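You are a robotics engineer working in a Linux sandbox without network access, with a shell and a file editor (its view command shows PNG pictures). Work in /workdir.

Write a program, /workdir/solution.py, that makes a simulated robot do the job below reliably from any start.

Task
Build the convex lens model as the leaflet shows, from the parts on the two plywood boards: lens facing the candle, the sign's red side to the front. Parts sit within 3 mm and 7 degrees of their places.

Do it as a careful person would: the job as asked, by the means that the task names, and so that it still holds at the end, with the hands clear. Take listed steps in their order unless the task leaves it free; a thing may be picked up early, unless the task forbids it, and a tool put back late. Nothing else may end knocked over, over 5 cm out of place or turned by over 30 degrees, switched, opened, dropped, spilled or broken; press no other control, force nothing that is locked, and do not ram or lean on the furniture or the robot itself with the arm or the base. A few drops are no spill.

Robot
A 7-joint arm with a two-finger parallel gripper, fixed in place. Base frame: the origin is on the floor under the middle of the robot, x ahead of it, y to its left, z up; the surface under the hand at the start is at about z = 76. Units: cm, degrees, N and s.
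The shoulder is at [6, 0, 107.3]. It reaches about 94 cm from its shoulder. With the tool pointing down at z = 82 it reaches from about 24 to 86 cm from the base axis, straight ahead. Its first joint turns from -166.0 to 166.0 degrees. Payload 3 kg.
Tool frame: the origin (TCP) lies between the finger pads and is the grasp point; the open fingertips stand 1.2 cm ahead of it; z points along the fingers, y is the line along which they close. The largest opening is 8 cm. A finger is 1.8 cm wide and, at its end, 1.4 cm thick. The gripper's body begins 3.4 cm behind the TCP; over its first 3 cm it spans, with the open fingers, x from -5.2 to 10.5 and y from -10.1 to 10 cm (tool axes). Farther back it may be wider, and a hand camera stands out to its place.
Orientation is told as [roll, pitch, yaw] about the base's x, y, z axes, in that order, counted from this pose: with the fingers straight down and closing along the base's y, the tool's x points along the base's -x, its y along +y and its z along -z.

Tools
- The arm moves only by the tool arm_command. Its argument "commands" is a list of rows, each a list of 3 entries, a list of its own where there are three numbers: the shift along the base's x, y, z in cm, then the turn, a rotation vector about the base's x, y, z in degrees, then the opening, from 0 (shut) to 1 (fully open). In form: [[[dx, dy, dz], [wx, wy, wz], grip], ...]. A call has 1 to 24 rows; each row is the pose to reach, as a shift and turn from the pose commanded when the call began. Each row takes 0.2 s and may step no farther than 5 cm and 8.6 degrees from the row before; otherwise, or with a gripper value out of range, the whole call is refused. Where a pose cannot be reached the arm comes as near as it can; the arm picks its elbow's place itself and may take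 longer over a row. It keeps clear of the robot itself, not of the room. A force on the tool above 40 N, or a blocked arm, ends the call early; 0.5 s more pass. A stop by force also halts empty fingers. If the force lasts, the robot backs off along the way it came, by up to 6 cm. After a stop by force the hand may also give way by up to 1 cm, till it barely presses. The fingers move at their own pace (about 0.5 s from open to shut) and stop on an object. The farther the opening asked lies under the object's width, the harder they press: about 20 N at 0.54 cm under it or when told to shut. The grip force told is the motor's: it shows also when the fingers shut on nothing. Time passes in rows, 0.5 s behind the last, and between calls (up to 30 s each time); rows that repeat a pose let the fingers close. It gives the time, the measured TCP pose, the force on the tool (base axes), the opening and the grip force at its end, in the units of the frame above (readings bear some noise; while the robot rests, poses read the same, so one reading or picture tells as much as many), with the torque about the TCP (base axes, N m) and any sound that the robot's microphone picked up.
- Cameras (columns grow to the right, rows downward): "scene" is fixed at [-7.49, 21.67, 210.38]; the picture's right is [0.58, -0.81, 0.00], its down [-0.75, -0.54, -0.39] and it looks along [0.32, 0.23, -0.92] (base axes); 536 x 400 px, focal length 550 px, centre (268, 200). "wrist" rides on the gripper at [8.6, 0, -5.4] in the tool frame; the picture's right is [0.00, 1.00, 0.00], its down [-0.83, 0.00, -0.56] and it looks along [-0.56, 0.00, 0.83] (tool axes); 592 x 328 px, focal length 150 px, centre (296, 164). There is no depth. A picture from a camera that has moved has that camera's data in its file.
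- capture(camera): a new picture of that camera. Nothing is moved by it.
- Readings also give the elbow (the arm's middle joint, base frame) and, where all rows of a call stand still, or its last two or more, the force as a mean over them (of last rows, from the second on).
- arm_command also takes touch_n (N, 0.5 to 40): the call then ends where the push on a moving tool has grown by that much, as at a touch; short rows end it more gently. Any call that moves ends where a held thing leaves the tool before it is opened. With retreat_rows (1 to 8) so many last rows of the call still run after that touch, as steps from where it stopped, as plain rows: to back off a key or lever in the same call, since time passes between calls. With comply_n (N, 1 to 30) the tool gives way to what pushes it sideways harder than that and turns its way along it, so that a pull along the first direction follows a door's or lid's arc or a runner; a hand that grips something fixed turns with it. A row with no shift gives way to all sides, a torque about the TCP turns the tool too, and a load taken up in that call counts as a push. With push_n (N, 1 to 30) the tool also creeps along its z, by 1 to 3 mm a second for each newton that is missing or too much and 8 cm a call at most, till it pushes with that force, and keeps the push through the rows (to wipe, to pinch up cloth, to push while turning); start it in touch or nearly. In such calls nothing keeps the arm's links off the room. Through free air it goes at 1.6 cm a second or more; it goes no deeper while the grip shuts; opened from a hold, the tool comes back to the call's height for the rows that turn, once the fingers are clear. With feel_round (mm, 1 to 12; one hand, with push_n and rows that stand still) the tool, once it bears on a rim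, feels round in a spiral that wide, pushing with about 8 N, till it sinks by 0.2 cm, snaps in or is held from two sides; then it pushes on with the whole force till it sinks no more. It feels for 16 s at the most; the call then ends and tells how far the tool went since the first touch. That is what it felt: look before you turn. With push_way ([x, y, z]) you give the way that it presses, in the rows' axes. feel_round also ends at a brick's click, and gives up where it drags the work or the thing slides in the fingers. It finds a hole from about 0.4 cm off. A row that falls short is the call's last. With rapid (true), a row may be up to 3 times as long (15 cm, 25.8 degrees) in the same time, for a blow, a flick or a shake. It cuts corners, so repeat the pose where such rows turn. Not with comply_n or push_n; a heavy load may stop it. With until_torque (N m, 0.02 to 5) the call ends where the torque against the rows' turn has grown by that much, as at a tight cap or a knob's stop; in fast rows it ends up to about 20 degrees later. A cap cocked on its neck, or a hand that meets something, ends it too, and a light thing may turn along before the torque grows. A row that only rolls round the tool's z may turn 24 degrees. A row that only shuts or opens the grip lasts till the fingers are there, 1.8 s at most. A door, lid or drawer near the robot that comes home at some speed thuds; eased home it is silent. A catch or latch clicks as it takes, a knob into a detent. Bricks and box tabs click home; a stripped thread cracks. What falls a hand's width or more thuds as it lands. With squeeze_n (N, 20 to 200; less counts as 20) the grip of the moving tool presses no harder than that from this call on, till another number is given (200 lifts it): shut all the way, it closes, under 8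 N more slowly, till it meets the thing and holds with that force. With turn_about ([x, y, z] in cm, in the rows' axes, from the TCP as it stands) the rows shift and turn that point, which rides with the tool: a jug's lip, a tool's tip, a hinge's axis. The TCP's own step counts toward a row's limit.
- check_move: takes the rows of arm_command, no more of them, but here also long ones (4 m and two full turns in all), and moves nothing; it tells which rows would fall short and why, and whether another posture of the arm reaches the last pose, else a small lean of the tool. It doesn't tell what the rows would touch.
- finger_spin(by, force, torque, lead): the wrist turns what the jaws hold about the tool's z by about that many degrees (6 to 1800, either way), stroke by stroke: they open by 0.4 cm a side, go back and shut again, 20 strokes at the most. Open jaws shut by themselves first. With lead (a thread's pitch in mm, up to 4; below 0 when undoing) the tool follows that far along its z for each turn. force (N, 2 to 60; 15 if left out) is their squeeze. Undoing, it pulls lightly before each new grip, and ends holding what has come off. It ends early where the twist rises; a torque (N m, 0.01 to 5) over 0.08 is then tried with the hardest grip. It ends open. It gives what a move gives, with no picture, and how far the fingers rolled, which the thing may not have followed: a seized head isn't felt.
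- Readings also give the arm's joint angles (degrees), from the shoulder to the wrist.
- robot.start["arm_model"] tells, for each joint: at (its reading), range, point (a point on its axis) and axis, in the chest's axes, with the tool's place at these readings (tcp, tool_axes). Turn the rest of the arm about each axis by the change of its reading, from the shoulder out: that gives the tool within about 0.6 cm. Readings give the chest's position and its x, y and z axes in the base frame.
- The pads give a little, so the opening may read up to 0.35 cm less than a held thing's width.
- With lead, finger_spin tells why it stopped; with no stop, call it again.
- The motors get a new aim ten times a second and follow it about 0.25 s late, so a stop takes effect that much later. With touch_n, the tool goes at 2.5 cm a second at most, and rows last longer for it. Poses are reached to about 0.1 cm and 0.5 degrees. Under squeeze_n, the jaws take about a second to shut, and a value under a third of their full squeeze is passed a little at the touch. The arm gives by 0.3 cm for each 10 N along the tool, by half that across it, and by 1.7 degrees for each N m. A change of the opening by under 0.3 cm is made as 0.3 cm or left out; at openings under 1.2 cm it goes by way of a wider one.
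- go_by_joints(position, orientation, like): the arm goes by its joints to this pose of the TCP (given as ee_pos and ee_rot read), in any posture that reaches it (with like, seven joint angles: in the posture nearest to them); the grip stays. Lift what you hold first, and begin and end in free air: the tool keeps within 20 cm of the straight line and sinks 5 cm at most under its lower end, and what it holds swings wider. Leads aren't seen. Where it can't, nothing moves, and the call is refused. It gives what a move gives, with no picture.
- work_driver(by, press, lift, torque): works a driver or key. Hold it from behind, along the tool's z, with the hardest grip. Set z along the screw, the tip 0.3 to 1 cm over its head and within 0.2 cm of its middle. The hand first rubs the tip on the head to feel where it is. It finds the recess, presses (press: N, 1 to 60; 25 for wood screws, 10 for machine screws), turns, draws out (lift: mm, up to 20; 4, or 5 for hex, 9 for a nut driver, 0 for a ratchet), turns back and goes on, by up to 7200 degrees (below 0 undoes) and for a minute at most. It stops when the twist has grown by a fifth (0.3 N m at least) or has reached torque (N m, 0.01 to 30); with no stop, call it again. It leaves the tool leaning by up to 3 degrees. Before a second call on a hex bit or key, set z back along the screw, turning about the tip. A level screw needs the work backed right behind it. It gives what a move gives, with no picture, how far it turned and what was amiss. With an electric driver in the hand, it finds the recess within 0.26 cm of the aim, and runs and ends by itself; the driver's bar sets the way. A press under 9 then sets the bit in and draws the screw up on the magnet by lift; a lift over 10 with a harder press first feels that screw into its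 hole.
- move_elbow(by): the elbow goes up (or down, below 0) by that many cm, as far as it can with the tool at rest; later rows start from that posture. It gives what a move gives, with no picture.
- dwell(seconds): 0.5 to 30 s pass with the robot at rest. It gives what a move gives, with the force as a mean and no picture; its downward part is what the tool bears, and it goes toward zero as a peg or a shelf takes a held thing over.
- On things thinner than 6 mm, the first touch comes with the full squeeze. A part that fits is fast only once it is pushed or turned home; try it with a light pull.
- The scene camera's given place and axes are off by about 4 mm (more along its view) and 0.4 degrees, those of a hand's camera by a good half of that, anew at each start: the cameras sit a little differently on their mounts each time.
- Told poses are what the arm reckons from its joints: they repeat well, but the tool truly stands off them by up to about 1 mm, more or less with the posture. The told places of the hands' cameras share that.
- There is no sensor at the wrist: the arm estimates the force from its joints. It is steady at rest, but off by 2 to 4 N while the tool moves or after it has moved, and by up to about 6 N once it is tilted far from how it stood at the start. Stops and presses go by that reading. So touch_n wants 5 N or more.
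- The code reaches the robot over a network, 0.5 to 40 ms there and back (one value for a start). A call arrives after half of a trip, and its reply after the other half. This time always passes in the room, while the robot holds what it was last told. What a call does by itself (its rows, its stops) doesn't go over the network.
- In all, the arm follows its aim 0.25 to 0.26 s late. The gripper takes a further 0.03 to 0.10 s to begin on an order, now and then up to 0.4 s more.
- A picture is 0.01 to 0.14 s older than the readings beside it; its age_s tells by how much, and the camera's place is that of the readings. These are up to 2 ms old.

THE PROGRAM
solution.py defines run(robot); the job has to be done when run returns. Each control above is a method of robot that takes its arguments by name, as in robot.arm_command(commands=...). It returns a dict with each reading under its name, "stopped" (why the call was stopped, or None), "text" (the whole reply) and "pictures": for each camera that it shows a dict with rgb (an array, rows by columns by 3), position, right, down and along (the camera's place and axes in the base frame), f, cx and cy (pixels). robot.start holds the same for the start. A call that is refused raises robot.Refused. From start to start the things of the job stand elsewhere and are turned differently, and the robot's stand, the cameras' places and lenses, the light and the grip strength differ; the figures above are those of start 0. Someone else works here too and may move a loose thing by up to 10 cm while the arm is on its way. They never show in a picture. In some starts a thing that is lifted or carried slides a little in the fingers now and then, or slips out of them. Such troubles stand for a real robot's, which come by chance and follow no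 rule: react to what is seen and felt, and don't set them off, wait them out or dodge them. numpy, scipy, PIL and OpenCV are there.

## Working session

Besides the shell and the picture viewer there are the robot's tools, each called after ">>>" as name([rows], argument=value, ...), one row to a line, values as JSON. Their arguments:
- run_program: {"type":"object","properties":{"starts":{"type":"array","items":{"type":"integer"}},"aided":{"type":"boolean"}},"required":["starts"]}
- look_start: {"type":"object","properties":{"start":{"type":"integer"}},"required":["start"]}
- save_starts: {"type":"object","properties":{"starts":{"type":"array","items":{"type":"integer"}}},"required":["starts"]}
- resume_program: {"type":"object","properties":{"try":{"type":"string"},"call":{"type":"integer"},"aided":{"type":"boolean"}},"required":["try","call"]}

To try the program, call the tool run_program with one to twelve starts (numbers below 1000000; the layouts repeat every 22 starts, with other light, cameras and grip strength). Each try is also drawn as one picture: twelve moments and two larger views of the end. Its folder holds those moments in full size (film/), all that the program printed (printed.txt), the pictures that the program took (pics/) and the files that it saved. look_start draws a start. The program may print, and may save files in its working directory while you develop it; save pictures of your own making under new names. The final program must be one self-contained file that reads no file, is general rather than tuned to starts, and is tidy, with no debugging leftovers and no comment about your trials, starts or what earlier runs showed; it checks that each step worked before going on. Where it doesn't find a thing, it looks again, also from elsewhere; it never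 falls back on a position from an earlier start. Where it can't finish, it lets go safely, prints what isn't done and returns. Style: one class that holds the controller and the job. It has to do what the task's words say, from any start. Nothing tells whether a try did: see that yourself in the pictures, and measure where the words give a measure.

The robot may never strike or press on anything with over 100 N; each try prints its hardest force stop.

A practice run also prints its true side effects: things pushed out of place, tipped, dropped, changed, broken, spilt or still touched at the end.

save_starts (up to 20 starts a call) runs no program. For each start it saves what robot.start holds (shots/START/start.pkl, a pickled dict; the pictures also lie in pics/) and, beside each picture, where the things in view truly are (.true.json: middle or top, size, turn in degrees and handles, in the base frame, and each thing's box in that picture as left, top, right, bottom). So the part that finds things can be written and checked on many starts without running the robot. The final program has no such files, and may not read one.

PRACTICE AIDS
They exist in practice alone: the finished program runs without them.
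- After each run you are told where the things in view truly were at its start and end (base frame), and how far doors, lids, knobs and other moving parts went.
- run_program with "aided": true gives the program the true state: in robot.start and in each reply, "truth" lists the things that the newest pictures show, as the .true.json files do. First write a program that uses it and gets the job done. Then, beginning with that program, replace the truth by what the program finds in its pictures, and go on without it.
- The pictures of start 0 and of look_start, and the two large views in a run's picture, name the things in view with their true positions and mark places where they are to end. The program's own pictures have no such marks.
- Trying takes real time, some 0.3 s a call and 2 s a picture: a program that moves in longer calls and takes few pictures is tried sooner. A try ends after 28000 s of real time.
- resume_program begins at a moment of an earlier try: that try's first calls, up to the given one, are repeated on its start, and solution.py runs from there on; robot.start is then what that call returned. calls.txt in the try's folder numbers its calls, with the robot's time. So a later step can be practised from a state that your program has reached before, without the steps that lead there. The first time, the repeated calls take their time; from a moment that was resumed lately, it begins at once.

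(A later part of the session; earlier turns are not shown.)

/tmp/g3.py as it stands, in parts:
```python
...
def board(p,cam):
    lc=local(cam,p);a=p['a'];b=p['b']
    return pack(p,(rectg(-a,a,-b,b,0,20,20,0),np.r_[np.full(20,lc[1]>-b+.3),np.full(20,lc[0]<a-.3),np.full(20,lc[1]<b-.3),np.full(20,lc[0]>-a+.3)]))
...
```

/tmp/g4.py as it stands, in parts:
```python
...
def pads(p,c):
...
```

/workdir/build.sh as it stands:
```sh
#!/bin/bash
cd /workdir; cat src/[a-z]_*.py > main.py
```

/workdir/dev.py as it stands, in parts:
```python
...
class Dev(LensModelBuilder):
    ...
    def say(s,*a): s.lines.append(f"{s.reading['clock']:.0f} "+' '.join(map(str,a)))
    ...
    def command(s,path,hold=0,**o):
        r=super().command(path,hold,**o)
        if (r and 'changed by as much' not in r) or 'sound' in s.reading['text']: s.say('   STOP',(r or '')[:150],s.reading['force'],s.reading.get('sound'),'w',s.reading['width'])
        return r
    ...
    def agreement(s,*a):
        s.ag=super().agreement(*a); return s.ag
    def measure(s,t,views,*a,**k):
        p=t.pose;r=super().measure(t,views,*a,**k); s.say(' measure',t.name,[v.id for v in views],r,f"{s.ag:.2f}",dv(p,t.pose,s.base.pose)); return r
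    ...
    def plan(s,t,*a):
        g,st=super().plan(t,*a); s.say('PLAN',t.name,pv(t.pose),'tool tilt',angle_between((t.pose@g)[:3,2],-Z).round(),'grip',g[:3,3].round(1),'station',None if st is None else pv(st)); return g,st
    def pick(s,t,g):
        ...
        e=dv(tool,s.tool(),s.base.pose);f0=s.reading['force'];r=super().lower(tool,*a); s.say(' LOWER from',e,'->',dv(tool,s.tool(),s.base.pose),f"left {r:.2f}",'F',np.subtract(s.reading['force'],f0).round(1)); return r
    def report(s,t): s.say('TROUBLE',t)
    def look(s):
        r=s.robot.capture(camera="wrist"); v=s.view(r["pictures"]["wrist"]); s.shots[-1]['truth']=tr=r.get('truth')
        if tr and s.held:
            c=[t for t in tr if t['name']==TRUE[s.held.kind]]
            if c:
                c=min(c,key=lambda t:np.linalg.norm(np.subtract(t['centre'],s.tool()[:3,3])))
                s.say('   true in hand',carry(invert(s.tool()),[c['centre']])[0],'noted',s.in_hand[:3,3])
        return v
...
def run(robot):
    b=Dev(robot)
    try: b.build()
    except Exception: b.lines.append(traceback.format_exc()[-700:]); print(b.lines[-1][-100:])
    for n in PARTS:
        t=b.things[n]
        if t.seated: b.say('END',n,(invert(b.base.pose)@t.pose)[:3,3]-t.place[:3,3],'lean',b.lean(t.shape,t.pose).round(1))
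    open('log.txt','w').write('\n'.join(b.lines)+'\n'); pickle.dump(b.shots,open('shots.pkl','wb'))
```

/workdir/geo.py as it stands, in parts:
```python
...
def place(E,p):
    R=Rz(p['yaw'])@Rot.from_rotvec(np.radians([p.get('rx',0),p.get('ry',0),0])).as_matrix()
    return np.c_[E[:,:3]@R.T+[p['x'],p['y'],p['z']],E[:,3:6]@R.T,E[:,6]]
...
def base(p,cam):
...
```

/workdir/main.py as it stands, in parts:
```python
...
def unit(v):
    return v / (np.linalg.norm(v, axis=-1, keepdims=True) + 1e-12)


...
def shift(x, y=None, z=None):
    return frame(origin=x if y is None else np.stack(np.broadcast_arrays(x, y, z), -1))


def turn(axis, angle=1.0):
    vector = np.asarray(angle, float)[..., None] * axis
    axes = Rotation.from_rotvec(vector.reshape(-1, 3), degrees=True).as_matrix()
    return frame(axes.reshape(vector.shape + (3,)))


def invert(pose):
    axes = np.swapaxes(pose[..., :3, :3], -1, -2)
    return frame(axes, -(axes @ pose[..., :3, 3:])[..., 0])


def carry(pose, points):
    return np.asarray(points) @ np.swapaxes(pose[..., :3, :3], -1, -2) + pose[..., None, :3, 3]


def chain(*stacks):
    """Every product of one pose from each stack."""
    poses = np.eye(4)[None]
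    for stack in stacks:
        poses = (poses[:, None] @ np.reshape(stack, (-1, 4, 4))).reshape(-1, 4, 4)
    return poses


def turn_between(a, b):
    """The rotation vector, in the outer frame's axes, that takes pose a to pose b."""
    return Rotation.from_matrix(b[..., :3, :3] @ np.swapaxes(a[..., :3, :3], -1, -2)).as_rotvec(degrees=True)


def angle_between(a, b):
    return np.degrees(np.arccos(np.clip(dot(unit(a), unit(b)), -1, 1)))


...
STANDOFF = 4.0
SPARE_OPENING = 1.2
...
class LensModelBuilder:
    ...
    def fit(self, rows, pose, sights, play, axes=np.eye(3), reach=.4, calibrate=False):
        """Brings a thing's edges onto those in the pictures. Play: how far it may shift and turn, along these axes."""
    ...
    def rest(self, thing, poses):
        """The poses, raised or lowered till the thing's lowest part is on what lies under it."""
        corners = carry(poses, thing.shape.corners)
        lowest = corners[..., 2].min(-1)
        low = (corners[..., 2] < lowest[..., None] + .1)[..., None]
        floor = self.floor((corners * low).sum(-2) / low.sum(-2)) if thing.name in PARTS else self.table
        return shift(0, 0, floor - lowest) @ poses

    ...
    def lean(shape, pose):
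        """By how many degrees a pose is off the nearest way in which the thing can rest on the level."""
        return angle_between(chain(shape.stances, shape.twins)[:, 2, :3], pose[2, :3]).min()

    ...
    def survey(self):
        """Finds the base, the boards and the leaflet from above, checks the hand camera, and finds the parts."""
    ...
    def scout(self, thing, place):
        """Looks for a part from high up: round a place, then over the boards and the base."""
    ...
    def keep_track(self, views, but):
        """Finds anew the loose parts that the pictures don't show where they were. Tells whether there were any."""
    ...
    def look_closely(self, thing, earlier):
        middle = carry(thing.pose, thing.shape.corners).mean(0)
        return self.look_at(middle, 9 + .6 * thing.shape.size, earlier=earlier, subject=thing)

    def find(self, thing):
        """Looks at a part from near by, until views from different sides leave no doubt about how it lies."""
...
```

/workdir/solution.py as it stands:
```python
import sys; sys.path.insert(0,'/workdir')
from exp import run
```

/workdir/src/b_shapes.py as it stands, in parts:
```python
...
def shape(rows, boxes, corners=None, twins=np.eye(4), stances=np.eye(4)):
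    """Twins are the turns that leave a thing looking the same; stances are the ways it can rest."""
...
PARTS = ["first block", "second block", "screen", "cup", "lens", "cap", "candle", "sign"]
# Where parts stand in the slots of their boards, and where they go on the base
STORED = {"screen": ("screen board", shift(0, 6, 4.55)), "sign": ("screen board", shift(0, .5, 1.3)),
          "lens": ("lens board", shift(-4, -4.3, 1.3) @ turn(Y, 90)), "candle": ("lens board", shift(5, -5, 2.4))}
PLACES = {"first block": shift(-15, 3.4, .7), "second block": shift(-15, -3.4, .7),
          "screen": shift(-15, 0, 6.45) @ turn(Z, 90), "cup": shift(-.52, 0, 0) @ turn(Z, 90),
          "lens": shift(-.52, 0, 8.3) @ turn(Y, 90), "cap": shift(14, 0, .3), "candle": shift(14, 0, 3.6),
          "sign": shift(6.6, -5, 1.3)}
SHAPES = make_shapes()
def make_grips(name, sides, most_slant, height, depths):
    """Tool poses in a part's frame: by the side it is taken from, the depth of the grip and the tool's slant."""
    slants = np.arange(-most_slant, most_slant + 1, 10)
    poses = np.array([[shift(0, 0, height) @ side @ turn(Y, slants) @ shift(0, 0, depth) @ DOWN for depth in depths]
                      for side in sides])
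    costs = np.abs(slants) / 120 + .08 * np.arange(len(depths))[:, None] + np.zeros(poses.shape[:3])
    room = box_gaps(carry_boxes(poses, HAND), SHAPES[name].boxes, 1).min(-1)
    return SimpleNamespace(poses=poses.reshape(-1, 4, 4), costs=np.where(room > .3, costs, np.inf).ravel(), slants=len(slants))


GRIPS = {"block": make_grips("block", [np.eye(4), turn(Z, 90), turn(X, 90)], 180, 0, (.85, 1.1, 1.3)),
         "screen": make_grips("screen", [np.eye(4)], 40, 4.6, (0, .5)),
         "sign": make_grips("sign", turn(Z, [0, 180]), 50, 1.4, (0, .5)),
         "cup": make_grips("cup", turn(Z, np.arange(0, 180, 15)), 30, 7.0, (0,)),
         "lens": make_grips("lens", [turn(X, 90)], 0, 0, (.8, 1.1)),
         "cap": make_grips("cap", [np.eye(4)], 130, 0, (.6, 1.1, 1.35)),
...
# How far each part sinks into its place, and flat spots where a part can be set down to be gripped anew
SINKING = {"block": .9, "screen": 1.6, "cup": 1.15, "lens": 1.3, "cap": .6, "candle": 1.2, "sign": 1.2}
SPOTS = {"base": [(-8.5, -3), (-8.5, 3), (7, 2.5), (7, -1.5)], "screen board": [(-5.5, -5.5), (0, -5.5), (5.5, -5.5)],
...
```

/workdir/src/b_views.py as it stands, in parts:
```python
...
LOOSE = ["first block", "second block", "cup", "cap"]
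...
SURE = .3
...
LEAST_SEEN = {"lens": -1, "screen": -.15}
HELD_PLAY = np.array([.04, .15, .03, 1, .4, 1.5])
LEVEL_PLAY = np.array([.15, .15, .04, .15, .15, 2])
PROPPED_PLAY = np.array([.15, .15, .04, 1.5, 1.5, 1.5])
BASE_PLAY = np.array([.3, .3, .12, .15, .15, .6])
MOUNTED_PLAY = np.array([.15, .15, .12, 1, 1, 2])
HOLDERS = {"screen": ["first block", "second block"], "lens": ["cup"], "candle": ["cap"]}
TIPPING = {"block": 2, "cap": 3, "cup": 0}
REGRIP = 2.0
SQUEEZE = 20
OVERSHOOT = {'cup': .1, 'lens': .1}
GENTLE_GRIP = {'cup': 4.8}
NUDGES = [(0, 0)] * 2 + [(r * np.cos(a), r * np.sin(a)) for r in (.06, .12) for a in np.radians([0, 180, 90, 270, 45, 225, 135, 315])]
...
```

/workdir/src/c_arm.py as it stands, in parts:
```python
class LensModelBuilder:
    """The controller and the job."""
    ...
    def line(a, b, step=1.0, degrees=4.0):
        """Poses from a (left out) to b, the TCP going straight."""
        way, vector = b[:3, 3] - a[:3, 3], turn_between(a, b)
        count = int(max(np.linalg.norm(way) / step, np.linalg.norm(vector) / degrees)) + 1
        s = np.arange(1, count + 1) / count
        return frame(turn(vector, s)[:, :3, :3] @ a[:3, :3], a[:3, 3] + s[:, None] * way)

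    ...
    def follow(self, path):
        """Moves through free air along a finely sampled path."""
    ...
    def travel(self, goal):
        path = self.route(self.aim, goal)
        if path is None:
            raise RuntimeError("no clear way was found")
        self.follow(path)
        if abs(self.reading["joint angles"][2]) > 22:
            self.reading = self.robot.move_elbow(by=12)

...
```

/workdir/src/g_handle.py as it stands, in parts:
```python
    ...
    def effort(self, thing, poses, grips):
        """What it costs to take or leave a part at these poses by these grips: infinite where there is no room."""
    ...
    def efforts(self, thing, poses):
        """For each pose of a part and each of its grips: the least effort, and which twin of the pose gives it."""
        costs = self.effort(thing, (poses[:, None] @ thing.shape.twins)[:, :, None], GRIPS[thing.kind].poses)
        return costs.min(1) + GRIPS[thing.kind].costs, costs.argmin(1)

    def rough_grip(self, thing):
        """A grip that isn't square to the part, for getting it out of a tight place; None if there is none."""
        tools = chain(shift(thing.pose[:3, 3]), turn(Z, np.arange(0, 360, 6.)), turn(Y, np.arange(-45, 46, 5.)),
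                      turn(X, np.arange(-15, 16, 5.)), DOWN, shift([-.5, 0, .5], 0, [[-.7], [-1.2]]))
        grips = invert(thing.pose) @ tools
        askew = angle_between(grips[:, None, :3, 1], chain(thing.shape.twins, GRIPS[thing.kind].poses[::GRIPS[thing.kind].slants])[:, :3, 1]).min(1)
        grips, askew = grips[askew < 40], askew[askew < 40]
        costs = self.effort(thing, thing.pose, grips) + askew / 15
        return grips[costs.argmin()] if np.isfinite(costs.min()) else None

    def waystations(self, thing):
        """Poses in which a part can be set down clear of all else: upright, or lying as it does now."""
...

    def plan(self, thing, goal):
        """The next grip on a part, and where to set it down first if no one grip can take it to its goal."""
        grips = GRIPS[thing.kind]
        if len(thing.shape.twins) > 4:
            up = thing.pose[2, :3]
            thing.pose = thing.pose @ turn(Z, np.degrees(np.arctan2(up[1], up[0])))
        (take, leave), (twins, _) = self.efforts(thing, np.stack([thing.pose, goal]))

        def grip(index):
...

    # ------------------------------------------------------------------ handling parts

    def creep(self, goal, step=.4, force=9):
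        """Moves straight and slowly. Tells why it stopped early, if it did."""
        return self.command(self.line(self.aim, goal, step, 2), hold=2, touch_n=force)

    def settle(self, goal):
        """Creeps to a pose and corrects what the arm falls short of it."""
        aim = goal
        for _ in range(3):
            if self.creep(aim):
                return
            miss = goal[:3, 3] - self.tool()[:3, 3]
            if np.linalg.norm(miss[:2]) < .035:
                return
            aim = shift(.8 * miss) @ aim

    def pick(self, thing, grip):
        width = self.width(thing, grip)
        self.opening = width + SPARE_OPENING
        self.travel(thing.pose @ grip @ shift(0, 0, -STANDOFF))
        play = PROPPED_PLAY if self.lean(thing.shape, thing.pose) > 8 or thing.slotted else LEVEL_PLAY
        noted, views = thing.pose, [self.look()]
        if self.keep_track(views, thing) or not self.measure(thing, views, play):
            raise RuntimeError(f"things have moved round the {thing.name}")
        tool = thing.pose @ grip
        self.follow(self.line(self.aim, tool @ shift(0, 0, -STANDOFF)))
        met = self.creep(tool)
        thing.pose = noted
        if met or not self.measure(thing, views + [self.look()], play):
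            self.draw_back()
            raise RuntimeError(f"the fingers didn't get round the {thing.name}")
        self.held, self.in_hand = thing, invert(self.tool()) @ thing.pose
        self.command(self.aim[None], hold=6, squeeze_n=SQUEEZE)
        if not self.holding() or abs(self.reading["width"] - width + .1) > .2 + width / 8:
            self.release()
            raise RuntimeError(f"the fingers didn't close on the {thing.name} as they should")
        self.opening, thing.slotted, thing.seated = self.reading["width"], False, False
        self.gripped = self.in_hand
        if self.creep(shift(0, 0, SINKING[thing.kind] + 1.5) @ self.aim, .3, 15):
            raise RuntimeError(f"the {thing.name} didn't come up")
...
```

```bash
cd /workdir; python - <<'E'
s=open('src/g_handle.py').read()
a=s.index("    def plan(self, thing, goal):"); e=s.index("    # ------------------------------------------------------------------ handling parts")
plan='''    def plan(self, thing, shunned=None):
        """The next grip on a part and, if no one grip can take it to its place, where to set it down first.

        With places to shun, the part is set down far from them in any case. Gives None if there is no way.
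        """
        grips = GRIPS[thing.kind]
        if len(thing.shape.twins) > 4:
            up = thing.pose[2, :3]
            thing.pose = thing.pose @ turn(Z, np.degrees(np.arctan2(up[1], up[0])))
        (take, leave), (twins, _) = self.efforts(thing, np.stack([thing.pose, self.goal(thing)]))

        def grip(index):
            return thing.shape.twins[twins[index]] @ grips.poses[index]

        direct = take + leave if shunned is None else np.full(1, np.inf)
        if direct.min() < 4 or thing.name not in LOOSE:
            return (grip(direct.argmin()), None) if np.isfinite(direct.min()) else None

        # A part may be set down a little askew, and tips onto its face as the fingers open.
        stations = self.waystations(thing)
        there, station_twins = self.efforts(thing, stations)
        skews = np.arange(-TIPPING[thing.kind], TIPPING[thing.kind] + 1)
        index = np.arange(len(take))[:, None]
        beside = np.clip(index + skews, 0, len(take) - 1)
        arrivals = there[:, beside] + np.where((index + skews) // grips.slants == index // grips.slants,
                                               np.abs(skews) / (1 + skews.max()), np.inf)
        arrive = arrivals.min(-1)
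        onward = (there + leave).min(1)
        onward = np.minimum(onward, REGRIP + (there + (arrive + onward[:, None]).min(0)).min(1))
        if shunned is not None:
            near = np.linalg.norm(stations[:, None, :2, 3] - shunned[:, :2], axis=-1).min(1) < ELBOW_ROOM
            onward = np.where(near, np.inf, np.minimum(onward, 10 + there.min(1)))
        total = take + arrive + onward[:, None] + REGRIP
        if direct.min() < total.min():
            return grip(direct.argmin()), None
        if np.isinf(total.min()):
            rough = self.rough_grip(thing) if np.isfinite(onward.min()) else None
            station = None if rough is None else self.parking(thing, rough, stations, onward)
            return None if station is None else (rough, station)
        station, first = np.unravel_index(total.argmin(), total.shape)
        level = beside[first, arrivals[station, first].argmin()]
        tool = stations[station] @ thing.shape.twins[station_twins[station, level]] @ grips.poses[level]
        return grip(first), self.rest(thing, tool @ invert(grip(first)))

    def parking(self, thing, grip, stations, costs=0):
        """The best pose among these stations in which to leave a part that is held by this grip; None if none does."""
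        poses = stations[:, None] @ thing.shape.twins
        costs = (self.effort(thing, poses, grip) + np.reshape(costs, (-1, 1))
                 + angle_between(poses[..., 2, :3], thing.pose[2, :3]) / 10)
        return poses.reshape(-1, 4, 4)[costs.argmin()] if np.isfinite(costs.min()) else None

    def hindrance(self, thing):
        """The loose part that keeps the hand from this part or from its place."""
        others = [self.things[name] for name in LOOSE if name != thing.name and not self.things[name].seated]
        for other in sorted(others, key=lambda t: np.linalg.norm(t.pose[:3, 3] - thing.pose[:3, 3])):
            noted, other.pose = other.pose, None
            way = self.plan(thing)
            other.pose = noted
            if way:
                return other
        raise RuntimeError(f"no grip takes the {thing.name} to its place")

'''
tail='''    # ------------------------------------------------------------------ handling parts

    def creep(self, goal, step=.4, force=10):
        """Moves straight and slowly. Tells why it stopped early, if it did."""
        return self.command(self.line(self.aim, goal, step, 2), hold=2, touch_n=force)

    def settle(self, goal):
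        """Creeps to a pose and corrects what the arm falls short of it."""
        aim = goal
        for _ in range(3):
            if self.creep(aim):
                return
            miss = goal[:3, 3] - self.tool()[:3, 3]
            if np.linalg.norm(miss[:2]) < .035:
                return
            aim = shift(.8 * miss) @ aim

    def squared(self, thing, in_hand, pivot):
        """A part's pose in the hand, turned about a point till the part lies flat against the pads."""
        ways = GRIPS[thing.kind].closings @ in_hand[:3, :3].T
        way = ways[ways[:, 1].argmax()]
        return shift(pivot) @ turn(unit(np.cross(way, Y)), angle_between(way, Y)) @ shift(-pivot) @ in_hand

    def pick(self, thing, grip):
        self.opening = self.width(thing, grip) + SPARE_OPENING
        self.travel(thing.pose @ grip @ shift(0, 0, -STANDOFF))
        play = PROPPED_PLAY if self.lean(thing.shape, thing.pose) > 8 or thing.name not in LOOSE else LEVEL_PLAY
        noted, views = thing.pose, [self.look()]
        if self.keep_track(views, thing) or not self.measure(thing, views, play):
            raise RuntimeError(f"things have moved round the {thing.name}")
        tool = thing.pose @ grip
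        self.follow(self.line(self.aim, tool @ shift(0, 0, -STANDOFF)))
        met = self.creep(tool)
        thing.pose = noted
        if met or not self.measure(thing, views + [self.look()], play):
            self.draw_back()
            raise RuntimeError(f"the fingers didn't get round the {thing.name}")
        self.held, in_hand = thing, invert(self.tool()) @ thing.pose
        self.gripped = self.squared(thing, in_hand, in_hand[:3, 3] * Y)
        self.gripped[1, 3] = 0
        self.in_hand = self.gripped
        self.command(self.aim[None], hold=4, squeeze_n=SQUEEZE)
        self.command(self.aim[None], hold=2)
        width = self.width(thing, invert(self.in_hand))
        if not self.holding() or not .85 * width - .1 < self.reading["width"] < width + .25:
            self.release()
            raise RuntimeError(f"the fingers didn't close on the {thing.name} as they should")
        self.opening, thing.slotted, thing.seated = self.reading["width"], False, False
        if self.creep(shift(0, 0, SINKING[thing.kind] + 1.5) @ self.aim, .3, 15):
            raise RuntimeError(f"the {thing.name} didn't come up")
        self.measure_held(self.look())

    def holding(self):
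        return self.reading["width"] > .1 and self.reading["grasp_force"] > 1.5

    def draw_back(self):
        self.creep(self.aim @ shift(0, 0, -STANDOFF))

    def release(self):
        """Opens a little and draws the fingers back."""
        thing, self.held = self.held, None
        thing.pose = self.tool() @ self.in_hand
        self.opening = max(self.reading["width"], self.width(thing, invert(self.in_hand))) + SPARE_OPENING
        self.command(self.aim[None], hold=5)
        self.draw_back()

    def measure_held(self, view):
        """Corrects the pose of the held part in the hand."""
        thing, tool = self.held, self.tool()
        if not self.holding():
            raise RuntimeError(f"the {thing.name} slipped out")
        sights = self.sights(thing, [view])
        pose = self.fit(thing.shape.marks, tool @ self.gripped, sights, HELD_PLAY, tool[:3, :3], .3)
        if self.agreement(thing, pose, sights) < LEAST_SEEN.get(thing.kind, SURE):
            raise RuntimeError(f"the {thing.name} isn't in the hand as it should be")
        corners = carry(pose, thing.shape.corners)
        foot = corners[corners[:, 2] < corners[:, 2].min() + 1].mean(0)
        self.in_hand = self.squared(thing, invert(tool) @ pose, carry(invert(tool), [foot])[0])

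    def lower(self, tool):
        """Lowers the held part till it bears. Gives how far above the aimed-at pose it stays."""
        way = tool[2, 3] - self.tool()[2, 3] - OVERSHOOT
        self.creep(shift(0, 0, way) @ self.aim, .1, PRESS)
        return self.tool()[2, 3] - tool[2, 3]

    def ease(self):
        """Takes the arm's push off a part that bears on something."""
        self.command((shift(0, 0, max(self.tool()[2, 3] - self.aim[2, 3], 0)) @ self.aim)[None], hold=1)

    def wedge(self):
        """Turns the held screen a little, till it bears on opposite walls of its two slots and so can't lean."""
        seated, middle = self.aim, (self.aim @ self.in_hand)[:3, 3]
        turned = shift(middle) @ turn(Z, self.random.choice((-WEDGING, WEDGING))) @ shift(-middle) @ seated
        self.creep(shift(0, 0, .2) @ seated, .1)
        self.command(self.line(self.aim, shift(0, 0, .2) @ turned, 1, .5), hold=2)
        self.creep(turned, .1)

    def set_down(self, thing, pose):
        self.travel(shift(0, 0, 1.5) @ pose @ invert(self.in_hand))
        self.measure_held(self.look())
        self.lower(self.rest(thing, self.tool() @ self.in_hand) @ invert(self.in_hand))
        self.ease()
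        self.release()

    def goal(self, thing):
        """Where a part goes, given how the parts that hold it have come to stand."""
        holders = [self.things[name] for name in HOLDERS.get(thing.name, ())]
        offsets = [holder.pose[:3, 3] - (self.base.pose @ holder.place)[:3, 3] for holder in holders if holder.seated]
        return shift(np.mean(offsets or [np.zeros(3)], 0) * (1, 1, 0)) @ self.base.pose @ thing.place

    def insert(self, thing, support):
        """Sets the held part into its place on the base, or back into its slot on a board."""
        def goal():
            return self.goal(thing) if support is self.base else support.pose @ STORED[thing.name][1]

        def tool(height):
            return shift(0, 0, height) @ goal() @ twin @ invert(self.in_hand)

        def sight():
            view = self.look()
            self.measure_held(view)
            if not self.measure(support, [view], BASE_PLAY):
                raise RuntimeError(f"the {support.name} isn't where it was")
            for name in HOLDERS.get(thing.name, ()):
                self.measure(self.things[name], [view], MOUNTED_PLAY)

        sinking = SINKING[thing.kind]
        twin = thing.shape.twins[self.effort(thing, goal() @ thing.shape.twins, invert(self.in_hand)).argmin()]
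        self.travel(tool(sinking + 1.5))
        sight()
        self.creep(tool(sinking + .5))
        for nudge in NUDGES:
            sight()
            self.settle(shift(support.pose[:3, :2] @ nudge) @ tool(sinking + .2))
            if self.lower(tool(0)) < .4 * sinking:
                self.ease()
                if thing.kind == "screen" and support is self.base:
                    self.wedge()
                self.release()
                thing.seated, thing.slotted = support is self.base, support is not self.base
                return
            self.creep(shift(0, 0, .5) @ self.tool())
        raise RuntimeError(f"the {thing.name} doesn't go into its place")

    def misplacement(self, thing):
        """How far a part is noted to be from its place, in cm and degrees."""
        errors = invert(thing.place) @ invert(self.base.pose) @ thing.pose @ thing.shape.twins
        if len(thing.shape.twins) > 4:
            return np.linalg.norm(errors[0, :3, 3]), angle_between(errors[:, :3, 2], Z).min()
        return np.linalg.norm(errors[0, :3, 3]), np.linalg.norm(turn_between(np.eye(4), errors), axis=-1).min()

    def inspect(self, thing):
        """Looks from several sides at a part that was set in. Tells whether it sits well."""
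        views = [self.look()]
        for _ in range(2):
            views.append(self.look_closely(thing, views))
        self.measure(self.base, views, BASE_PLAY)
        if not self.measure(thing, views, INSPECTED_PLAY, .5):
            return False
        distance, angle = self.misplacement(thing)
        return distance < WELL_SEATED.get(thing.kind, .27) and angle < 5

    def recover(self):
        """Frees the hand after a mishap: notes where a lost part fell, or puts a held one down."""
        thing = self.held
        if thing is None:
            return
        self.command(self.aim[None], hold=3)
        thing.pose = self.tool() @ self.in_hand
        if not self.holding():
            self.held, thing.pose = None, self.rest(thing, thing.pose)
            self.scout(thing, thing.pose[:3, 3])
        elif thing.name in STORED:
            self.insert(thing, self.things[STORED[thing.name][0]])
        else:
            station = self.parking(thing, invert(self.in_hand), self.waystations(thing))
            if station is None:
                raise RuntimeError(f"there is no room to put the {thing.name} down")
            self.set_down(thing, station)

    def advance(self, thing):
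        """Takes a part one grip nearer to its place, or moves what is in its way. Tells whether it is in."""
        self.find(thing)
        moved, way = thing, self.plan(thing)
        if way is None:
            moved = self.hindrance(thing)
            self.find(moved)
            way = self.plan(moved, np.stack([thing.pose, self.goal(thing)])[:, :3, 3])
        if way is None:
            raise RuntimeError(f"the {moved.name} is in the way")
        grip, station = way
        self.pick(moved, grip)
        if station is not None:
            self.set_down(moved, station)
            return False
        self.insert(thing, self.base)
        thing.seated = self.inspect(thing)
        return thing.seated

    def install(self, thing):
        for _ in range(ATTEMPTS):
            try:
                if self.advance(thing):
                    return
            except RuntimeError as trouble:
                self.report(trouble)
                self.recover()
        raise RuntimeError(f"the {thing.name} isn't in its place")

    def report(self, trouble):
        print(trouble)

    def build(self):
        self.survey()
        for name in PARTS:
            self.install(self.things[name])


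def run(robot):
    LensModelBuilder(robot).build()
'''
open('src/g_handle.py','w').write(s[:a]+plan+tail)
s=open('src/g_handle.py').read()
s=s.replace("""chain(thing.shape.twins, GRIPS[thing.kind].poses[::GRIPS[thing.kind].slants])[:, :3, 1]""","GRIPS[thing.kind].closings")
open('src/g_handle.py','w').write(s)

s=open('src/b_shapes.py').read()
s=s.replace('shift(0, 6, 4.55))','shift(0, 5.86, 4.5) @ turn(X, 1.5))').replace("shift(-15, 0, 6.45)","shift(-15, 0, 6.4)").replace('"candle": shift(14, 0, 3.6)','"candle": shift(14, 0, 3.3)').replace("shift(6.6, -5, 1.3)","shift(6.6, -5, 1.4)")
s=s.replace('"candle": 1.2, "sign": 1.2}','"candle": 1.5, "sign": 1.1}')
s=s.replace("""    return SimpleNamespace(poses=poses.reshape(-1, 4, 4), costs=np.where(room > .3, costs, np.inf).ravel(), slants=len(slants))""",
"""    closings = chain(SHAPES[name].twins, sides)[:, :3, 1]
    return SimpleNamespace(poses=poses.reshape(-1, 4, 4), costs=np.where(room > .3, costs, np.inf).ravel(),
                           slants=len(slants), closings=np.vstack([closings, -closings]))""")
open('src/b_shapes.py','w').write(s)
s=open('src/b_views.py').read()
s=s.replace("OVERSHOOT = {'cup': .1, 'lens': .1}","OVERSHOOT = .2")
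s+="""PRESS = 8
WEDGING = 2.3
ELBOW_ROOM = 14
ATTEMPTS = 8
WELL_SEATED = {"cup": .17, "screen": .22}
INSPECTED_PLAY = np.array([.25, .25, .2, 2.5, 2.5, 3])
"""
open('src/b_views.py','w').write(s)
s=open('dev.py').read()
s=s.replace("if (r and 'changed by as much' not in r) or","if r or").replace("(r or '')[:150]","(r or '').replace('the force on the tool changed by as much as was asked; the commanded pose now lies on the row','touch;')[:45]")
s=s.replace("""        g,st=super().plan(t,*a); s.say(""","""        way=super().plan(t,*a)
        if not way: s.say('PLAN',t.name,'none'); return way
        g,st=way; s.say(""")
s=s.replace("    def report(s,t)","""    def inspect(s,t):
        r=super().inspect(t); s.say('INSPECT',t.name,r,np.round(s.misplacement(t),2),((invert(s.base.pose)@t.pose)[:3,3]-t.place[:3,3]).round(2)); return r
    def report(s,t)""")
s=s.replace("""        if t.seated: b.say('END',n,(invert(b.base.pose)@t.pose)[:3,3]-t.place[:3,3],'lean',b.lean(t.shape,t.pose).round(1))""","""        if not t.seated: b.say('NOT DONE',n)""")
s=s.replace("""    open('log.txt','w')""","""    pickle.dump([(x['reading']['clock'],x.get('truth')) for x in b.shots],open('truths.pkl','wb'))
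    open('log.txt','w')""")
open('dev.py','w').write(s)
E
./build.sh; python -c "import dev"; echo "import sys; sys.path.insert(0,'/workdir')
from dev import run" > solution.py; df -h /workdir | tail -1; du -sh runs
```

```text
/dev/vda        252G  2.1G   80G   3% /
664M	runs
```

>>> run_program(starts=[9,0,1,2,3,4], aided=true)

```text
start 9: the program ran to its end; ended at 777 s after 287 calls; force stops 1, the hardest at 40 N; side effects: none; picture: runs/022_start9/film.png
truly, at the start (base frame, cm): lens model base middle [42.3, 53.5, 77.8], turned -46.0 degrees; slotted block middle [13.4, 82.4, 79.2], turned -73.0 degrees; slotted block middle [17.4, 67.3, 79.2], turned -41.0 degrees; white screen board middle [24.0, 82.2, 82.1], turned -53.0 degrees; red title sign middle [19.7, 79.0, 78.9], turned -53.0 degrees; slit paper cup middle [74.3, 27.0, 81.4], turned -80.0 degrees; round glass lens middle [58.8, 28.8, 78.9], turned -132.0 degrees; green bottle cap middle [55.4, 30.8, 78.5], turned 65.0 degrees; yellow candle middle [65.1, 22.3, 80.0], turned 138.0 degrees; lens parts board middle [64.7, 29.4, 76.8], turned -42.0 degrees
truly, at the end (base frame, cm): lens model base middle [50.5, 56.5, 77.8], turned -49.0 degrees; slotted block middle [43.3, 70.1, 79.1], turned -49.0 degrees; slotted block middle [38.2, 65.6, 79.1], turned -49.0 degrees; white screen board middle [40.8, 67.6, 84.8], turned -139.0 degrees; red title sign middle [19.7, 79.0, 78.9], turned -53.0 degrees; slit paper cup middle [54.4, 50.1, 81.4], turned -154.0 degrees; round glass lens middle [58.8, 28.8, 78.9], turned -132.0 degrees; green bottle cap middle [55.4, 30.8, 78.5], turned 65.0 degrees; yellow candle middle [65.1, 22.3, 80.0], turned 138.0 degrees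; lens model leaflet middle [76.4, 54.0, 90.8], turned -44.0 degrees; lens parts board middle [64.7, 29.4, 76.8], turned -42.0 degrees; base board middle [84.2, 61.7, 76.8], turned -45.0 degrees; screen parts board middle [19.3, 78.7, 76.8], turned -53.0 degrees; candle middle [45.3, 93.3, 80.4], turned -25.0 degrees
truly, parts that move: lighter trigger slides from 0 (shut) to 8 (open) mm: -0 at the start, -0 to -0 on the way, -0 at the end; matchbox tray slides from 0 (shut) to 98 (open) mm: 0 at the start, 0 to 0 on the way, 0 at the end
raise RuntimeError(f"the {thing.name} isn't in its place")
RuntimeError: the cup isn't in its place

start 0: the program ran to its end; ended at 747 s after 427 calls; force stops 0; side effects: none; picture: runs/022_start0/film.png
truly, at the start (base frame, cm): lens model base middle [38.5, 55.5, 77.8], turned -45.0 degrees; slotted block middle [8.1, 67.2, 79.2], turned 156.0 degrees; slotted block middle [26.5, 77.8, 77.2], turned -127.0 degrees; white screen board middle [15.8, 79.3, 82.1], turned -45.0 degrees; red title sign middle [12.0, 75.5, 78.9], turned -45.0 degrees; slit paper cup middle [56.0, 38.9, 81.4], turned -136.0 degrees; round glass lens middle [51.4, 30.6, 78.9], turned -143.0 degrees; green bottle cap middle [64.7, 24.0, 78.5], turned 9.0 degrees; yellow candle middle [56.4, 23.0, 80.0], turned 127.0 degrees; lens parts board middle [57.3, 30.0, 76.8], turned -53.0 degrees
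truly, at the end (base frame, cm): lens model base middle [38.5, 55.5, 77.8], turned -45.0 degrees; slotted block middle [30.3, 68.5, 79.1], turned 136.0 degrees; slotted block middle [25.6, 63.7, 79.1], turned -44.0 degrees; white screen board middle [28.0, 66.2, 84.8], turned -135.0 degrees; red title sign middle [39.6, 47.4, 79.8], turned -45.0 degrees; slit paper cup middle [38.3, 55.9, 82.2], turned -135.0 degrees; round glass lens middle [38.3, 55.8, 86.7], turned 44.0 degrees; green bottle cap middle [48.5, 45.7, 78.7], turned 42.0 degrees; yellow candle middle [48.5, 45.7, 81.7], turned -130.0 degrees; lens parts board middle [57.3, 30.0, 76.8], turned -53.0 degrees; lens model leaflet middle [74.9, 54.2, 90.8], turned -51.0 degrees; screen parts board middle [11.7, 75.2, 76.8], turned -45.0 degrees
truly, parts that move: lighter trigger slides from 0 (shut) to 8 (open) mm: -0 at the start, -0 to -0 on the way, -0 at the end

start 1: the program ran to its end; ended at 895 s after 482 calls; force stops 0; side effects: none; picture: runs/022_start1/film.png
truly, at the start (base frame, cm): lens model base middle [29.6, 45.8, 77.8], turned -48.0 degrees; slotted block middle [6.4, 84.6, 77.2], turned 97.0 degrees; slotted block middle [18.2, 70.1, 77.2], turned -58.0 degrees; white screen board middle [11.2, 72.0, 82.1], turned -66.0 degrees; red title sign middle [6.3, 69.9, 78.9], turned -66.0 degrees; slit paper cup middle [60.9, 16.9, 80.8], turned -163.0 degrees; round glass lens middle [45.4, 23.4, 78.9], turned -135.0 degrees; green bottle cap middle [48.4, 19.9, 78.5], turned -105.0 degrees; yellow candle middle [51.3, 16.6, 80.0], turned 135.0 degrees; lens model leaflet middle [62.3, 49.1, 90.8], turned -50.0 degrees; lens parts board middle [51.3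, 23.7, 76.8], turned -45.0 degrees
truly, at the end (base frame, cm): lens model base middle [29.6, 45.8, 77.8], turned -48.0 degrees; slotted block middle [22.2, 59.3, 79.1], turned 131.0 degrees; slotted block middle [17.1, 54.7, 79.1], turned -49.0 degrees; white screen board middle [19.7, 57.0, 84.8], turned 41.0 degrees; red title sign middle [30.2, 37.5, 79.8], turned -48.0 degrees; slit paper cup middle [29.2, 46.2, 82.2], turned 42.0 degrees; round glass lens middle [29.2, 46.2, 86.7], turned -138.0 degrees; green bottle cap middle [39.0, 35.4, 78.7], turned 169.0 degrees; yellow candle middle [39.0, 35.4, 81.7], turned -100.0 degrees; lens parts board middle [51.2, 23.7, 76.8], turned -45.0 degrees; lens model leaflet middle [62.3, 49.1, 90.8], turned -50.0 degrees; screen parts board middle [6.2, 69.9, 76.8], turned -67.0 degrees; base board middle [70.9, 55.9, 76.8], turned -51.0 degrees
truly, parts that move: lighter trigger slides from 0 (shut) to 8 (open) mm: -0 at the start, -0 to -0 on the way, -0 at the end; matchbox tray slides from 0 (shut) to 98 (open) mm: 0 at the start, 0 to 0 on the way, 0 at the end

start 2: the program ran to its end; ended at 242 s after 81 calls; force stops 0; side effects: none; picture: runs/022_start2/film.png
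truly, at the start (base frame, cm): lens model base middle [35.9, 62.4, 77.8], turned -42.0 degrees; slotted block middle [-3.4, 82.9, 77.2], turned -105.0 degrees; slotted block middle [8.8, 72.5, 79.2], turned -45.0 degrees; white screen board middle [14.4, 83.0, 82.1], turned -45.0 degrees; red title sign middle [10.6, 79.2, 78.9], turned -45.0 degrees; slit paper cup middle [58.2, 44.0, 81.4], turned 40.0 degrees; round glass lens middle [51.5, 39.0, 78.9], turned -140.0 degrees; green bottle cap middle [51.2, 32.7, 78.5], turned 170.0 degrees; yellow candle middle [56.9, 31.7, 80.0], turned 130.0 degrees
truly, at the end (base frame, cm): lens model base middle [35.9, 62.4, 77.8], turned -42.0 degrees; slotted block middle [-3.4, 82.9, 77.2], turned -105.0 degrees; slotted block middle [8.8, 72.5, 79.2], turned -45.0 degrees; white screen board middle [14.4, 83.0, 82.1], turned -45.0 degrees; red title sign middle [10.6, 79.2, 78.9], turned -45.0 degrees; slit paper cup middle [58.2, 44.0, 81.4], turned 40.0 degrees; round glass lens middle [51.5, 39.0, 78.9], turned -140.0 degrees; green bottle cap middle [51.2, 32.7, 78.5], turned 170.0 degrees; yellow candle middle [56.9, 31.7, 80.0], turned 130.0 degrees; screen parts board middle [10.3, 78.8, 76.8], turned -45.0 degrees; lighter trigger middle [12.2, 99.3, 77.0], slid to -0.0 (shut 0.0, open 0.8); gas lighter middle [13.5, 98.6, 77.0], turned -45.0 degrees; candle snuffer middle [18.8, 105.6, 77.4], turned -41.0 degrees; candle middle [34.6, 96.9, 80.4], turned -25.0 degrees; matchbox middle [-8.5, 123.0, 77.2], turned -45.0 degrees; matchbox tray middle [-8.5, 123.0, 76.7], slid to 0.0 (shut 0.0, open 9.8)
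truly, parts that move: lighter trigger slides from 0 (shut) to 8 (open) mm: -0 at the start, -0 to -0 on the way, -0 at the end; matchbox tray slides from 0 (shut) to 98 (open) mm: 0 at the start, 0 to 0 on the way, 0 at the end
ntimeError(f"the {thing.name} isn't in its place")
RuntimeError: the first block isn't in its place

start 3: the program ran to its end; ended at 449 s after 218 calls; force stops 0; side effects: none; picture: runs/022_start3/film.png
truly, at the start (base frame, cm): lens model base middle [35.0, 51.2, 77.8], turned -32.0 degrees; slotted block middle [1.1, 73.5, 79.2], turned -95.0 degrees; slotted block middle [10.9, 84.5, 79.2], turned 10.0 degrees; white screen board middle [16.8, 77.4, 82.1], turned -45.0 degrees; red title sign middle [13.0, 73.6, 78.9], turned -45.0 degrees; slit paper cup middle [59.8, 32.0, 81.4], turned 94.0 degrees; round glass lens middle [50.1, 24.8, 78.9], turned -122.0 degrees; green bottle cap middle [54.8, 13.9, 77.5], turned -25.0 degrees; yellow candle middle [57.4, 19.5, 80.0], turned 148.0 degrees; lens parts board middle [55.8, 26.4, 76.8], turned -32.0 degrees
truly, at the end (base frame, cm): lens model base middle [35.0, 51.2, 77.8], turned -32.0 degrees; slotted block middle [24.2, 62.1, 79.1], turned 149.0 degrees; slotted block middle [20.5, 56.4, 79.1], turned -32.0 degrees; white screen board middle [22.4, 59.3, 84.8], turned -122.0 degrees; red title sign middle [13.0, 73.6, 78.9], turned -45.0 degrees; slit paper cup middle [59.8, 32.0, 81.4], turned 94.0 degrees; round glass lens middle [50.1, 24.8, 78.9], turned -122.0 degrees; green bottle cap middle [54.8, 13.9, 77.5], turned -25.0 degrees; yellow candle middle [57.4, 19.5, 80.0], turned 148.0 degrees; lighter trigger middle [12.2,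 92.2, 77.0], slid to -0.0 (shut 0.0, open 0.8); gas lighter middle [13.5, 91.5, 77.0], turned -45.0 degrees; screen parts board middle [12.7, 73.2, 76.8], turned -45.0 degrees; candle snuffer middle [18.8, 98.5, 77.4], turned -41.0 degrees; candle middle [34.6, 89.8, 80.4], turned -25.0 degrees; steel dish middle [31.1, 104.7, 77.1], turned -45.0 degrees; tealight middle [20.5, 112.4, 77.1], turned -45.0 degrees
truly, parts that move: lighter trigger slides from 0 (shut) to 8 (open) mm: -0 at the start, -0 to -0 on the way, -0 at the end; matchbox tray slides from 0 (shut) to 98 (open) mm: 0 at the start, 0 to 0 on the way, 0 at the end
se RuntimeError(f"the {thing.name} isn't in its place")
RuntimeError: the screen isn't in its place

start 4: the program ran to its end; ended at 245 s after 103 calls; force stops 0; side effects: none; picture: runs/022_start4/film.png
truly, at the start (base frame, cm): lens model base middle [42.7, 50.6, 77.8], turned -41.0 degrees; slotted block middle [17.6, 76.4, 79.2], turned -64.0 degrees; slotted block middle [12.6, 72.8, 79.2], turned 127.0 degrees; white screen board middle [20.7, 76.5, 82.1], turned -58.0 degrees; red title sign middle [16.1, 73.7, 78.9], turned -58.0 degrees; slit paper cup middle [64.5, 33.6, 81.4], turned 46.0 degrees; round glass lens middle [58.3, 28.0, 78.9], turned -134.0 degrees; green bottle cap middle [72.6, 29.8, 78.5], turned -152.0 degrees; yellow candle middle [64.3, 21.2, 80.0], turned 136.0 degrees; lens parts board middle [64.2, 28.3, 76.8], turned -44.0 degrees
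truly, at the end (base frame, cm): lens model base middle [42.7, 50.6, 77.8], turned -41.0 degrees; slotted block middle [17.6, 76.4, 79.2], turned -64.0 degrees; slotted block middle [33.6, 63.0, 79.1], turned 139.0 degrees; white screen board middle [20.7, 76.5, 82.1], turned -58.0 degrees; red title sign middle [16.1, 73.7, 78.9], turned -58.0 degrees; slit paper cup middle [64.5, 33.6, 81.4], turned 46.0 degrees; round glass lens middle [58.3, 28.0, 78.9], turned -134.0 degrees; green bottle cap middle [72.6, 29.8, 78.5], turned -152.0 degrees; yellow candle middle [64.3, 21.2, 80.0], turned 136.0 degrees; screen parts board middle [15.7, 73.4, 76.8], turned -58.0 degrees; lighter trigger middle [19.3, 92.2, 77.0], slid to -0.0 (shut 0.0, open 0.8); gas lighter middle [20.6, 91.5, 77.0], turned -45.0 degrees; candle snuffer middle [25.8, 98.5, 77.4], turned -41.0 degrees; candle middle [41.7, 89.8, 80.4], turned -25.0 degrees; steel dish middle [38.2, 104.7, 77.1], turned -45.0 degrees; tealight middle [27.6, 112.4, 77.1], turned -45.0 degrees
truly, parts that move: lighter trigger slides from 0 (shut) to 8 (open) mm: -0 at the start, -0 to -0 on the way, -0 at the end; matchbox tray slides from 0 (shut) to 98 (open) mm: 0 at the start, 0 to 0 on the way, 0 at the end
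timeError(f"the {thing.name} isn't in its place")
RuntimeError: the second block isn't in its place
```

```bash
cd /workdir; cat > brief.sh <<'E'
#!/bin/bash
for d in runs/$1_*; do echo "== $d"; grep -E "TROUBLE|INSPECT .* False|NOT DONE|left the|Error|PLAN.*(none|station \[)" $d/log.txt | cut -c1-140 | head -${2:-14}; echo "lowers: $(grep -c LOWER $d/log.txt)"; done
E
chmod +x brief.sh; ./brief.sh 022
```

```text
== runs/022_start0
145 PLAN second block [26.52 77.77 77.32] h-5.1 t90.0 tool tilt 11.0 grip [-1.3 -0.1  0.3] station [30.47 59.38 79.68] h180.0 t90.0
329 TROUBLE the second block doesn't go into its place
lowers: 33
== runs/022_start1
115 PLAN first block [ 6.31 84.6  77.3 ] h-126.3 t90.0 tool tilt 18.0 grip [-1.1  0.3 -0.3] station [ 0.8  67.47 78.9 ] h180.0 t90.0
297 TROUBLE the first block doesn't go into its place
366 PLAN second block [18.15 70.06 77.38] h172.6 t90.0 tool tilt 30.0 grip [-1.1  0.   0.7] station [ 3.03 62.45 79.3 ] h0.0 t0.0
482 TROUBLE the fingers didn't get round the screen
499 TROUBLE the fingers didn't get round the screen
516 TROUBLE the fingers didn't get round the screen
534 TROUBLE the fingers didn't get round the screen
551 TROUBLE the fingers didn't get round the screen
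lowers: 29
== runs/022_start2
91 PLAN first block [-3.24 82.84 77.66] h-67.0 t90.0 tool tilt 20.0 grip [-1.   0.  -0.4] station [ 2.7  78.82 79.75] h30.0 t110.0
102 TROUBLE things have moved round the first block
111 PLAN first block [-3.22 82.84 77.67] h-43.9 t90.0 tool tilt 20.0 grip [-1.   0.  -0.4] station [ 2.7  78.82 79.75] h30.0 t110.0
122 TROUBLE things have moved round the first block
131 PLAN first block [-3.24 82.86 77.67] h-42.0 t90.0 tool tilt 20.0 grip [-1.   0.  -0.4] station [ 2.7  78.82 79.75] h30.0 t110.0
142 TROUBLE things have moved round the first block
152 PLAN first block [-3.23 82.85 77.69] h-44.5 t90.0 tool tilt 20.0 grip [-1.   0.  -0.4] station [ 2.7  78.82 79.75] h30.0 t110.0
162 TROUBLE things have moved round the first block
172 PLAN first block [-3.24 82.83 77.66] h-76.8 t90.0 tool tilt 20.0 grip [-1.   0.  -0.4] station [ 2.7  78.82 79.75] h30.0 t110.0
182 TROUBLE things have moved round the first block
192 PLAN first block [-3.23 82.85 77.65] h-21.9 t90.0 tool tilt 20.0 grip [-1.   0.  -0.4] station [ 2.7  78.82 79.75] h30.0 t110.0
202 TROUBLE things have moved round the first block
212 PLAN first block [-3.24 82.85 77.66] h-46.2 t90.0 tool tilt 20.0 grip [-1.   0.  -0.4] station [ 2.7  78.82 79.75] h30.0 t110.0
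222 TROUBLE things have moved round the first block
lowers: 0
== runs/022_start3
160 PLAN second block none
160 PLAN second block none
160 PLAN second block none
160 TROUBLE no grip takes the second block to its place
179 PLAN second block [10.9  84.5  79.22] h10.6 t0.0 tool tilt 25.0 grip [-0.4 -0.2  1.1] station [29.49 58.18 79.9 ] h180.0 t0.0
326 INSPECT screen False [0.25 0.92] [-0.08  0.08  0.22]
394 PLAN screen none
394 PLAN screen none
394 PLAN screen none
394 TROUBLE no grip takes the screen to its place
394 PLAN screen none
394 PLAN screen none
394 PLAN screen none
394 TROUBLE no grip takes the screen to its place
lowers: 4
== runs/022_start4
152 TROUBLE things have moved round the second block
166 TROUBLE things have moved round the second block
179 TROUBLE things have moved round the second block
192 TROUBLE things have moved round the second block
206 TROUBLE things have moved round the second block
219 TROUBLE things have moved round the second block
232 TROUBLE things have moved round the second block
245 TROUBLE things have moved round the second block
    raise RuntimeError(f"the {thing.name} isn't in its place")
RuntimeError: the second block isn't in its place
245 NOT DONE second block
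245 NOT DONE screen
245 NOT DONE cup
245 NOT DONE lens
lowers: 1
== runs/022_start9
92 PLAN first block [13.36 82.41 79.15] h107.6 t0.0 tool tilt 40.0 grip [0.  0.5 0.7] station [34.16 57.42 79.92] h30.0 t0.0
340 INSPECT cup False [0.17 0.53] [0.14 0.   0.1 ]
494 TROUBLE the cup wasn't made out
605 TROUBLE the arm stopped on its way: stopped in row 9: the force on the tool passed its limit at 40 N (the readings are from after the st
651 PLAN cup none
651 PLAN cup none
651 TROUBLE no grip takes the cup to its place
679 PLAN cup none
679 PLAN cup none
679 TROUBLE no grip takes the cup to its place
712 PLAN cup none
712 PLAN cup none
712 TROUBLE no grip takes the cup to its place
745 PLAN cup none
lowers: 5
```

```bash
cd /workdir; awk '$1>=320 && $1<=606' runs/022_start9/log.txt | cut -c1-150 | head -60
```

```text
325    STOP stopped in row 16: touch;'s line, as far alon [0.1, 0.8, 0.7] None w 5.31
325  LOWER from d[-0.2 -0.3 13.6]mm r[-0.3  0.  -0. ] -> d[ 0.1 -0.3  3. ]mm r[-0.2 -0.1 -0.1] left 0.30 F [ 0.1 -1.2 -0.3]
340  measure base [54, 55, 56] True 0.96 d[-1.  -1.2  1.2]mm r[0.  0.1 0.2]
340  measure cup [54, 55, 56] True 0.66 d[ 1.2  0.5 -1.9]mm r[-0.3  0.4  0.3]
340 INSPECT cup False [0.17 0.53] [0.14 0.   0.1 ]
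345  locate cup [57] 12 [47.23 59.89 78.99] h-120.8 t55.5 ['0.25/0.63', '0.21/0.61']
349  locate cup [57, 58] 2.5 None []
349  locate cup [58] 12 None []
365  locate cup [59, 60] 28 None []
382  locate cup [61, 62] 28 [25.93 68.39 79.42] h53.1 t97.0 ['0.18/0.76', '0.12/0.62']
398  locate cup [63] 12 [18.66 55.06 79.4 ] h-143.9 t97.0 ['0.12/0.20', '0.11/0.27']
403  locate cup [63, 64] 2.5 None []
403  locate cup [64] 12 None []
411  locate cup [65, 66] 28 None []
426  locate cup [67, 68] 28 None []
446  locate cup [69, 70] 28 [30.69 58.58 81.81] h-122.3 t97.0 ['0.10/0.28', '0.10/0.17']
461  locate cup [71] 12 [26.62 68.53 79.4 ] h50.0 t89.8 ['0.11/0.27', '0.10/0.52']
469  locate cup [71, 72] 2.5 None []
469  locate cup [72] 12 [19.62 62.7  79.4 ] h127.1 t97.0 ['0.09/0.27', '0.08/0.27']
478  locate cup [72, 73] 2.5 None []
478  locate cup [73] 12 [13.23 51.9  79.4 ] h45.1 t96.9 ['0.10/0.22', '0.09/0.51']
484  locate cup [73, 74] 2.5 None []
484  locate cup [74] 12 None []
494  locate cup [75, 76] 28 [36.05 53.38 80.61] h130.7 t41.5 ['0.23/0.59', '0.22/0.59']
494 TROUBLE the cup wasn't made out
506  locate cup [77] 12 None []
514  locate cup [78, 79] 28 None []
538  locate cup [80, 81] 28 [61.93 46.05 79.2 ] h-107.4 t65.8 ['0.17/0.72', '0.15/0.28']
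552  locate cup [82] 12 None []
560  locate cup [83, 84] 28 [44.7  51.99 79.24] h-131.4 t17.1 ['0.24/0.66', '0.20/0.71']
573  locate cup [85] 12 [33.83 53.5  81.62] h70.1 t71.1 ['0.25/0.60', '0.14/0.50']
578  locate cup [85, 86] 2.5 None []
578  locate cup [86] 12 None []
589  locate cup [87, 88] 28 [55.17 57.98 79.4 ] h-49.3 t97.0 ['0.21/0.49', '0.13/0.30']
601  locate cup [89] 12 [53.59 54.5  79.4 ] h33.0 t97.0 ['0.18/0.25', '0.12/0.36']
605    STOP stopped in row 9: the force on the tool passe [-1.6, 1.5, 2.5] None w 6.61
605 TROUBLE the arm stopped on its way: stopped in row 9: the force on the tool passed its limit at 40 N (the readings are from after the stop); the c
606  locate cup [90] 12 [52.52 53.35 81.82] h27.7 t97.0 ['0.18/0.49', '0.14/0.47']
```

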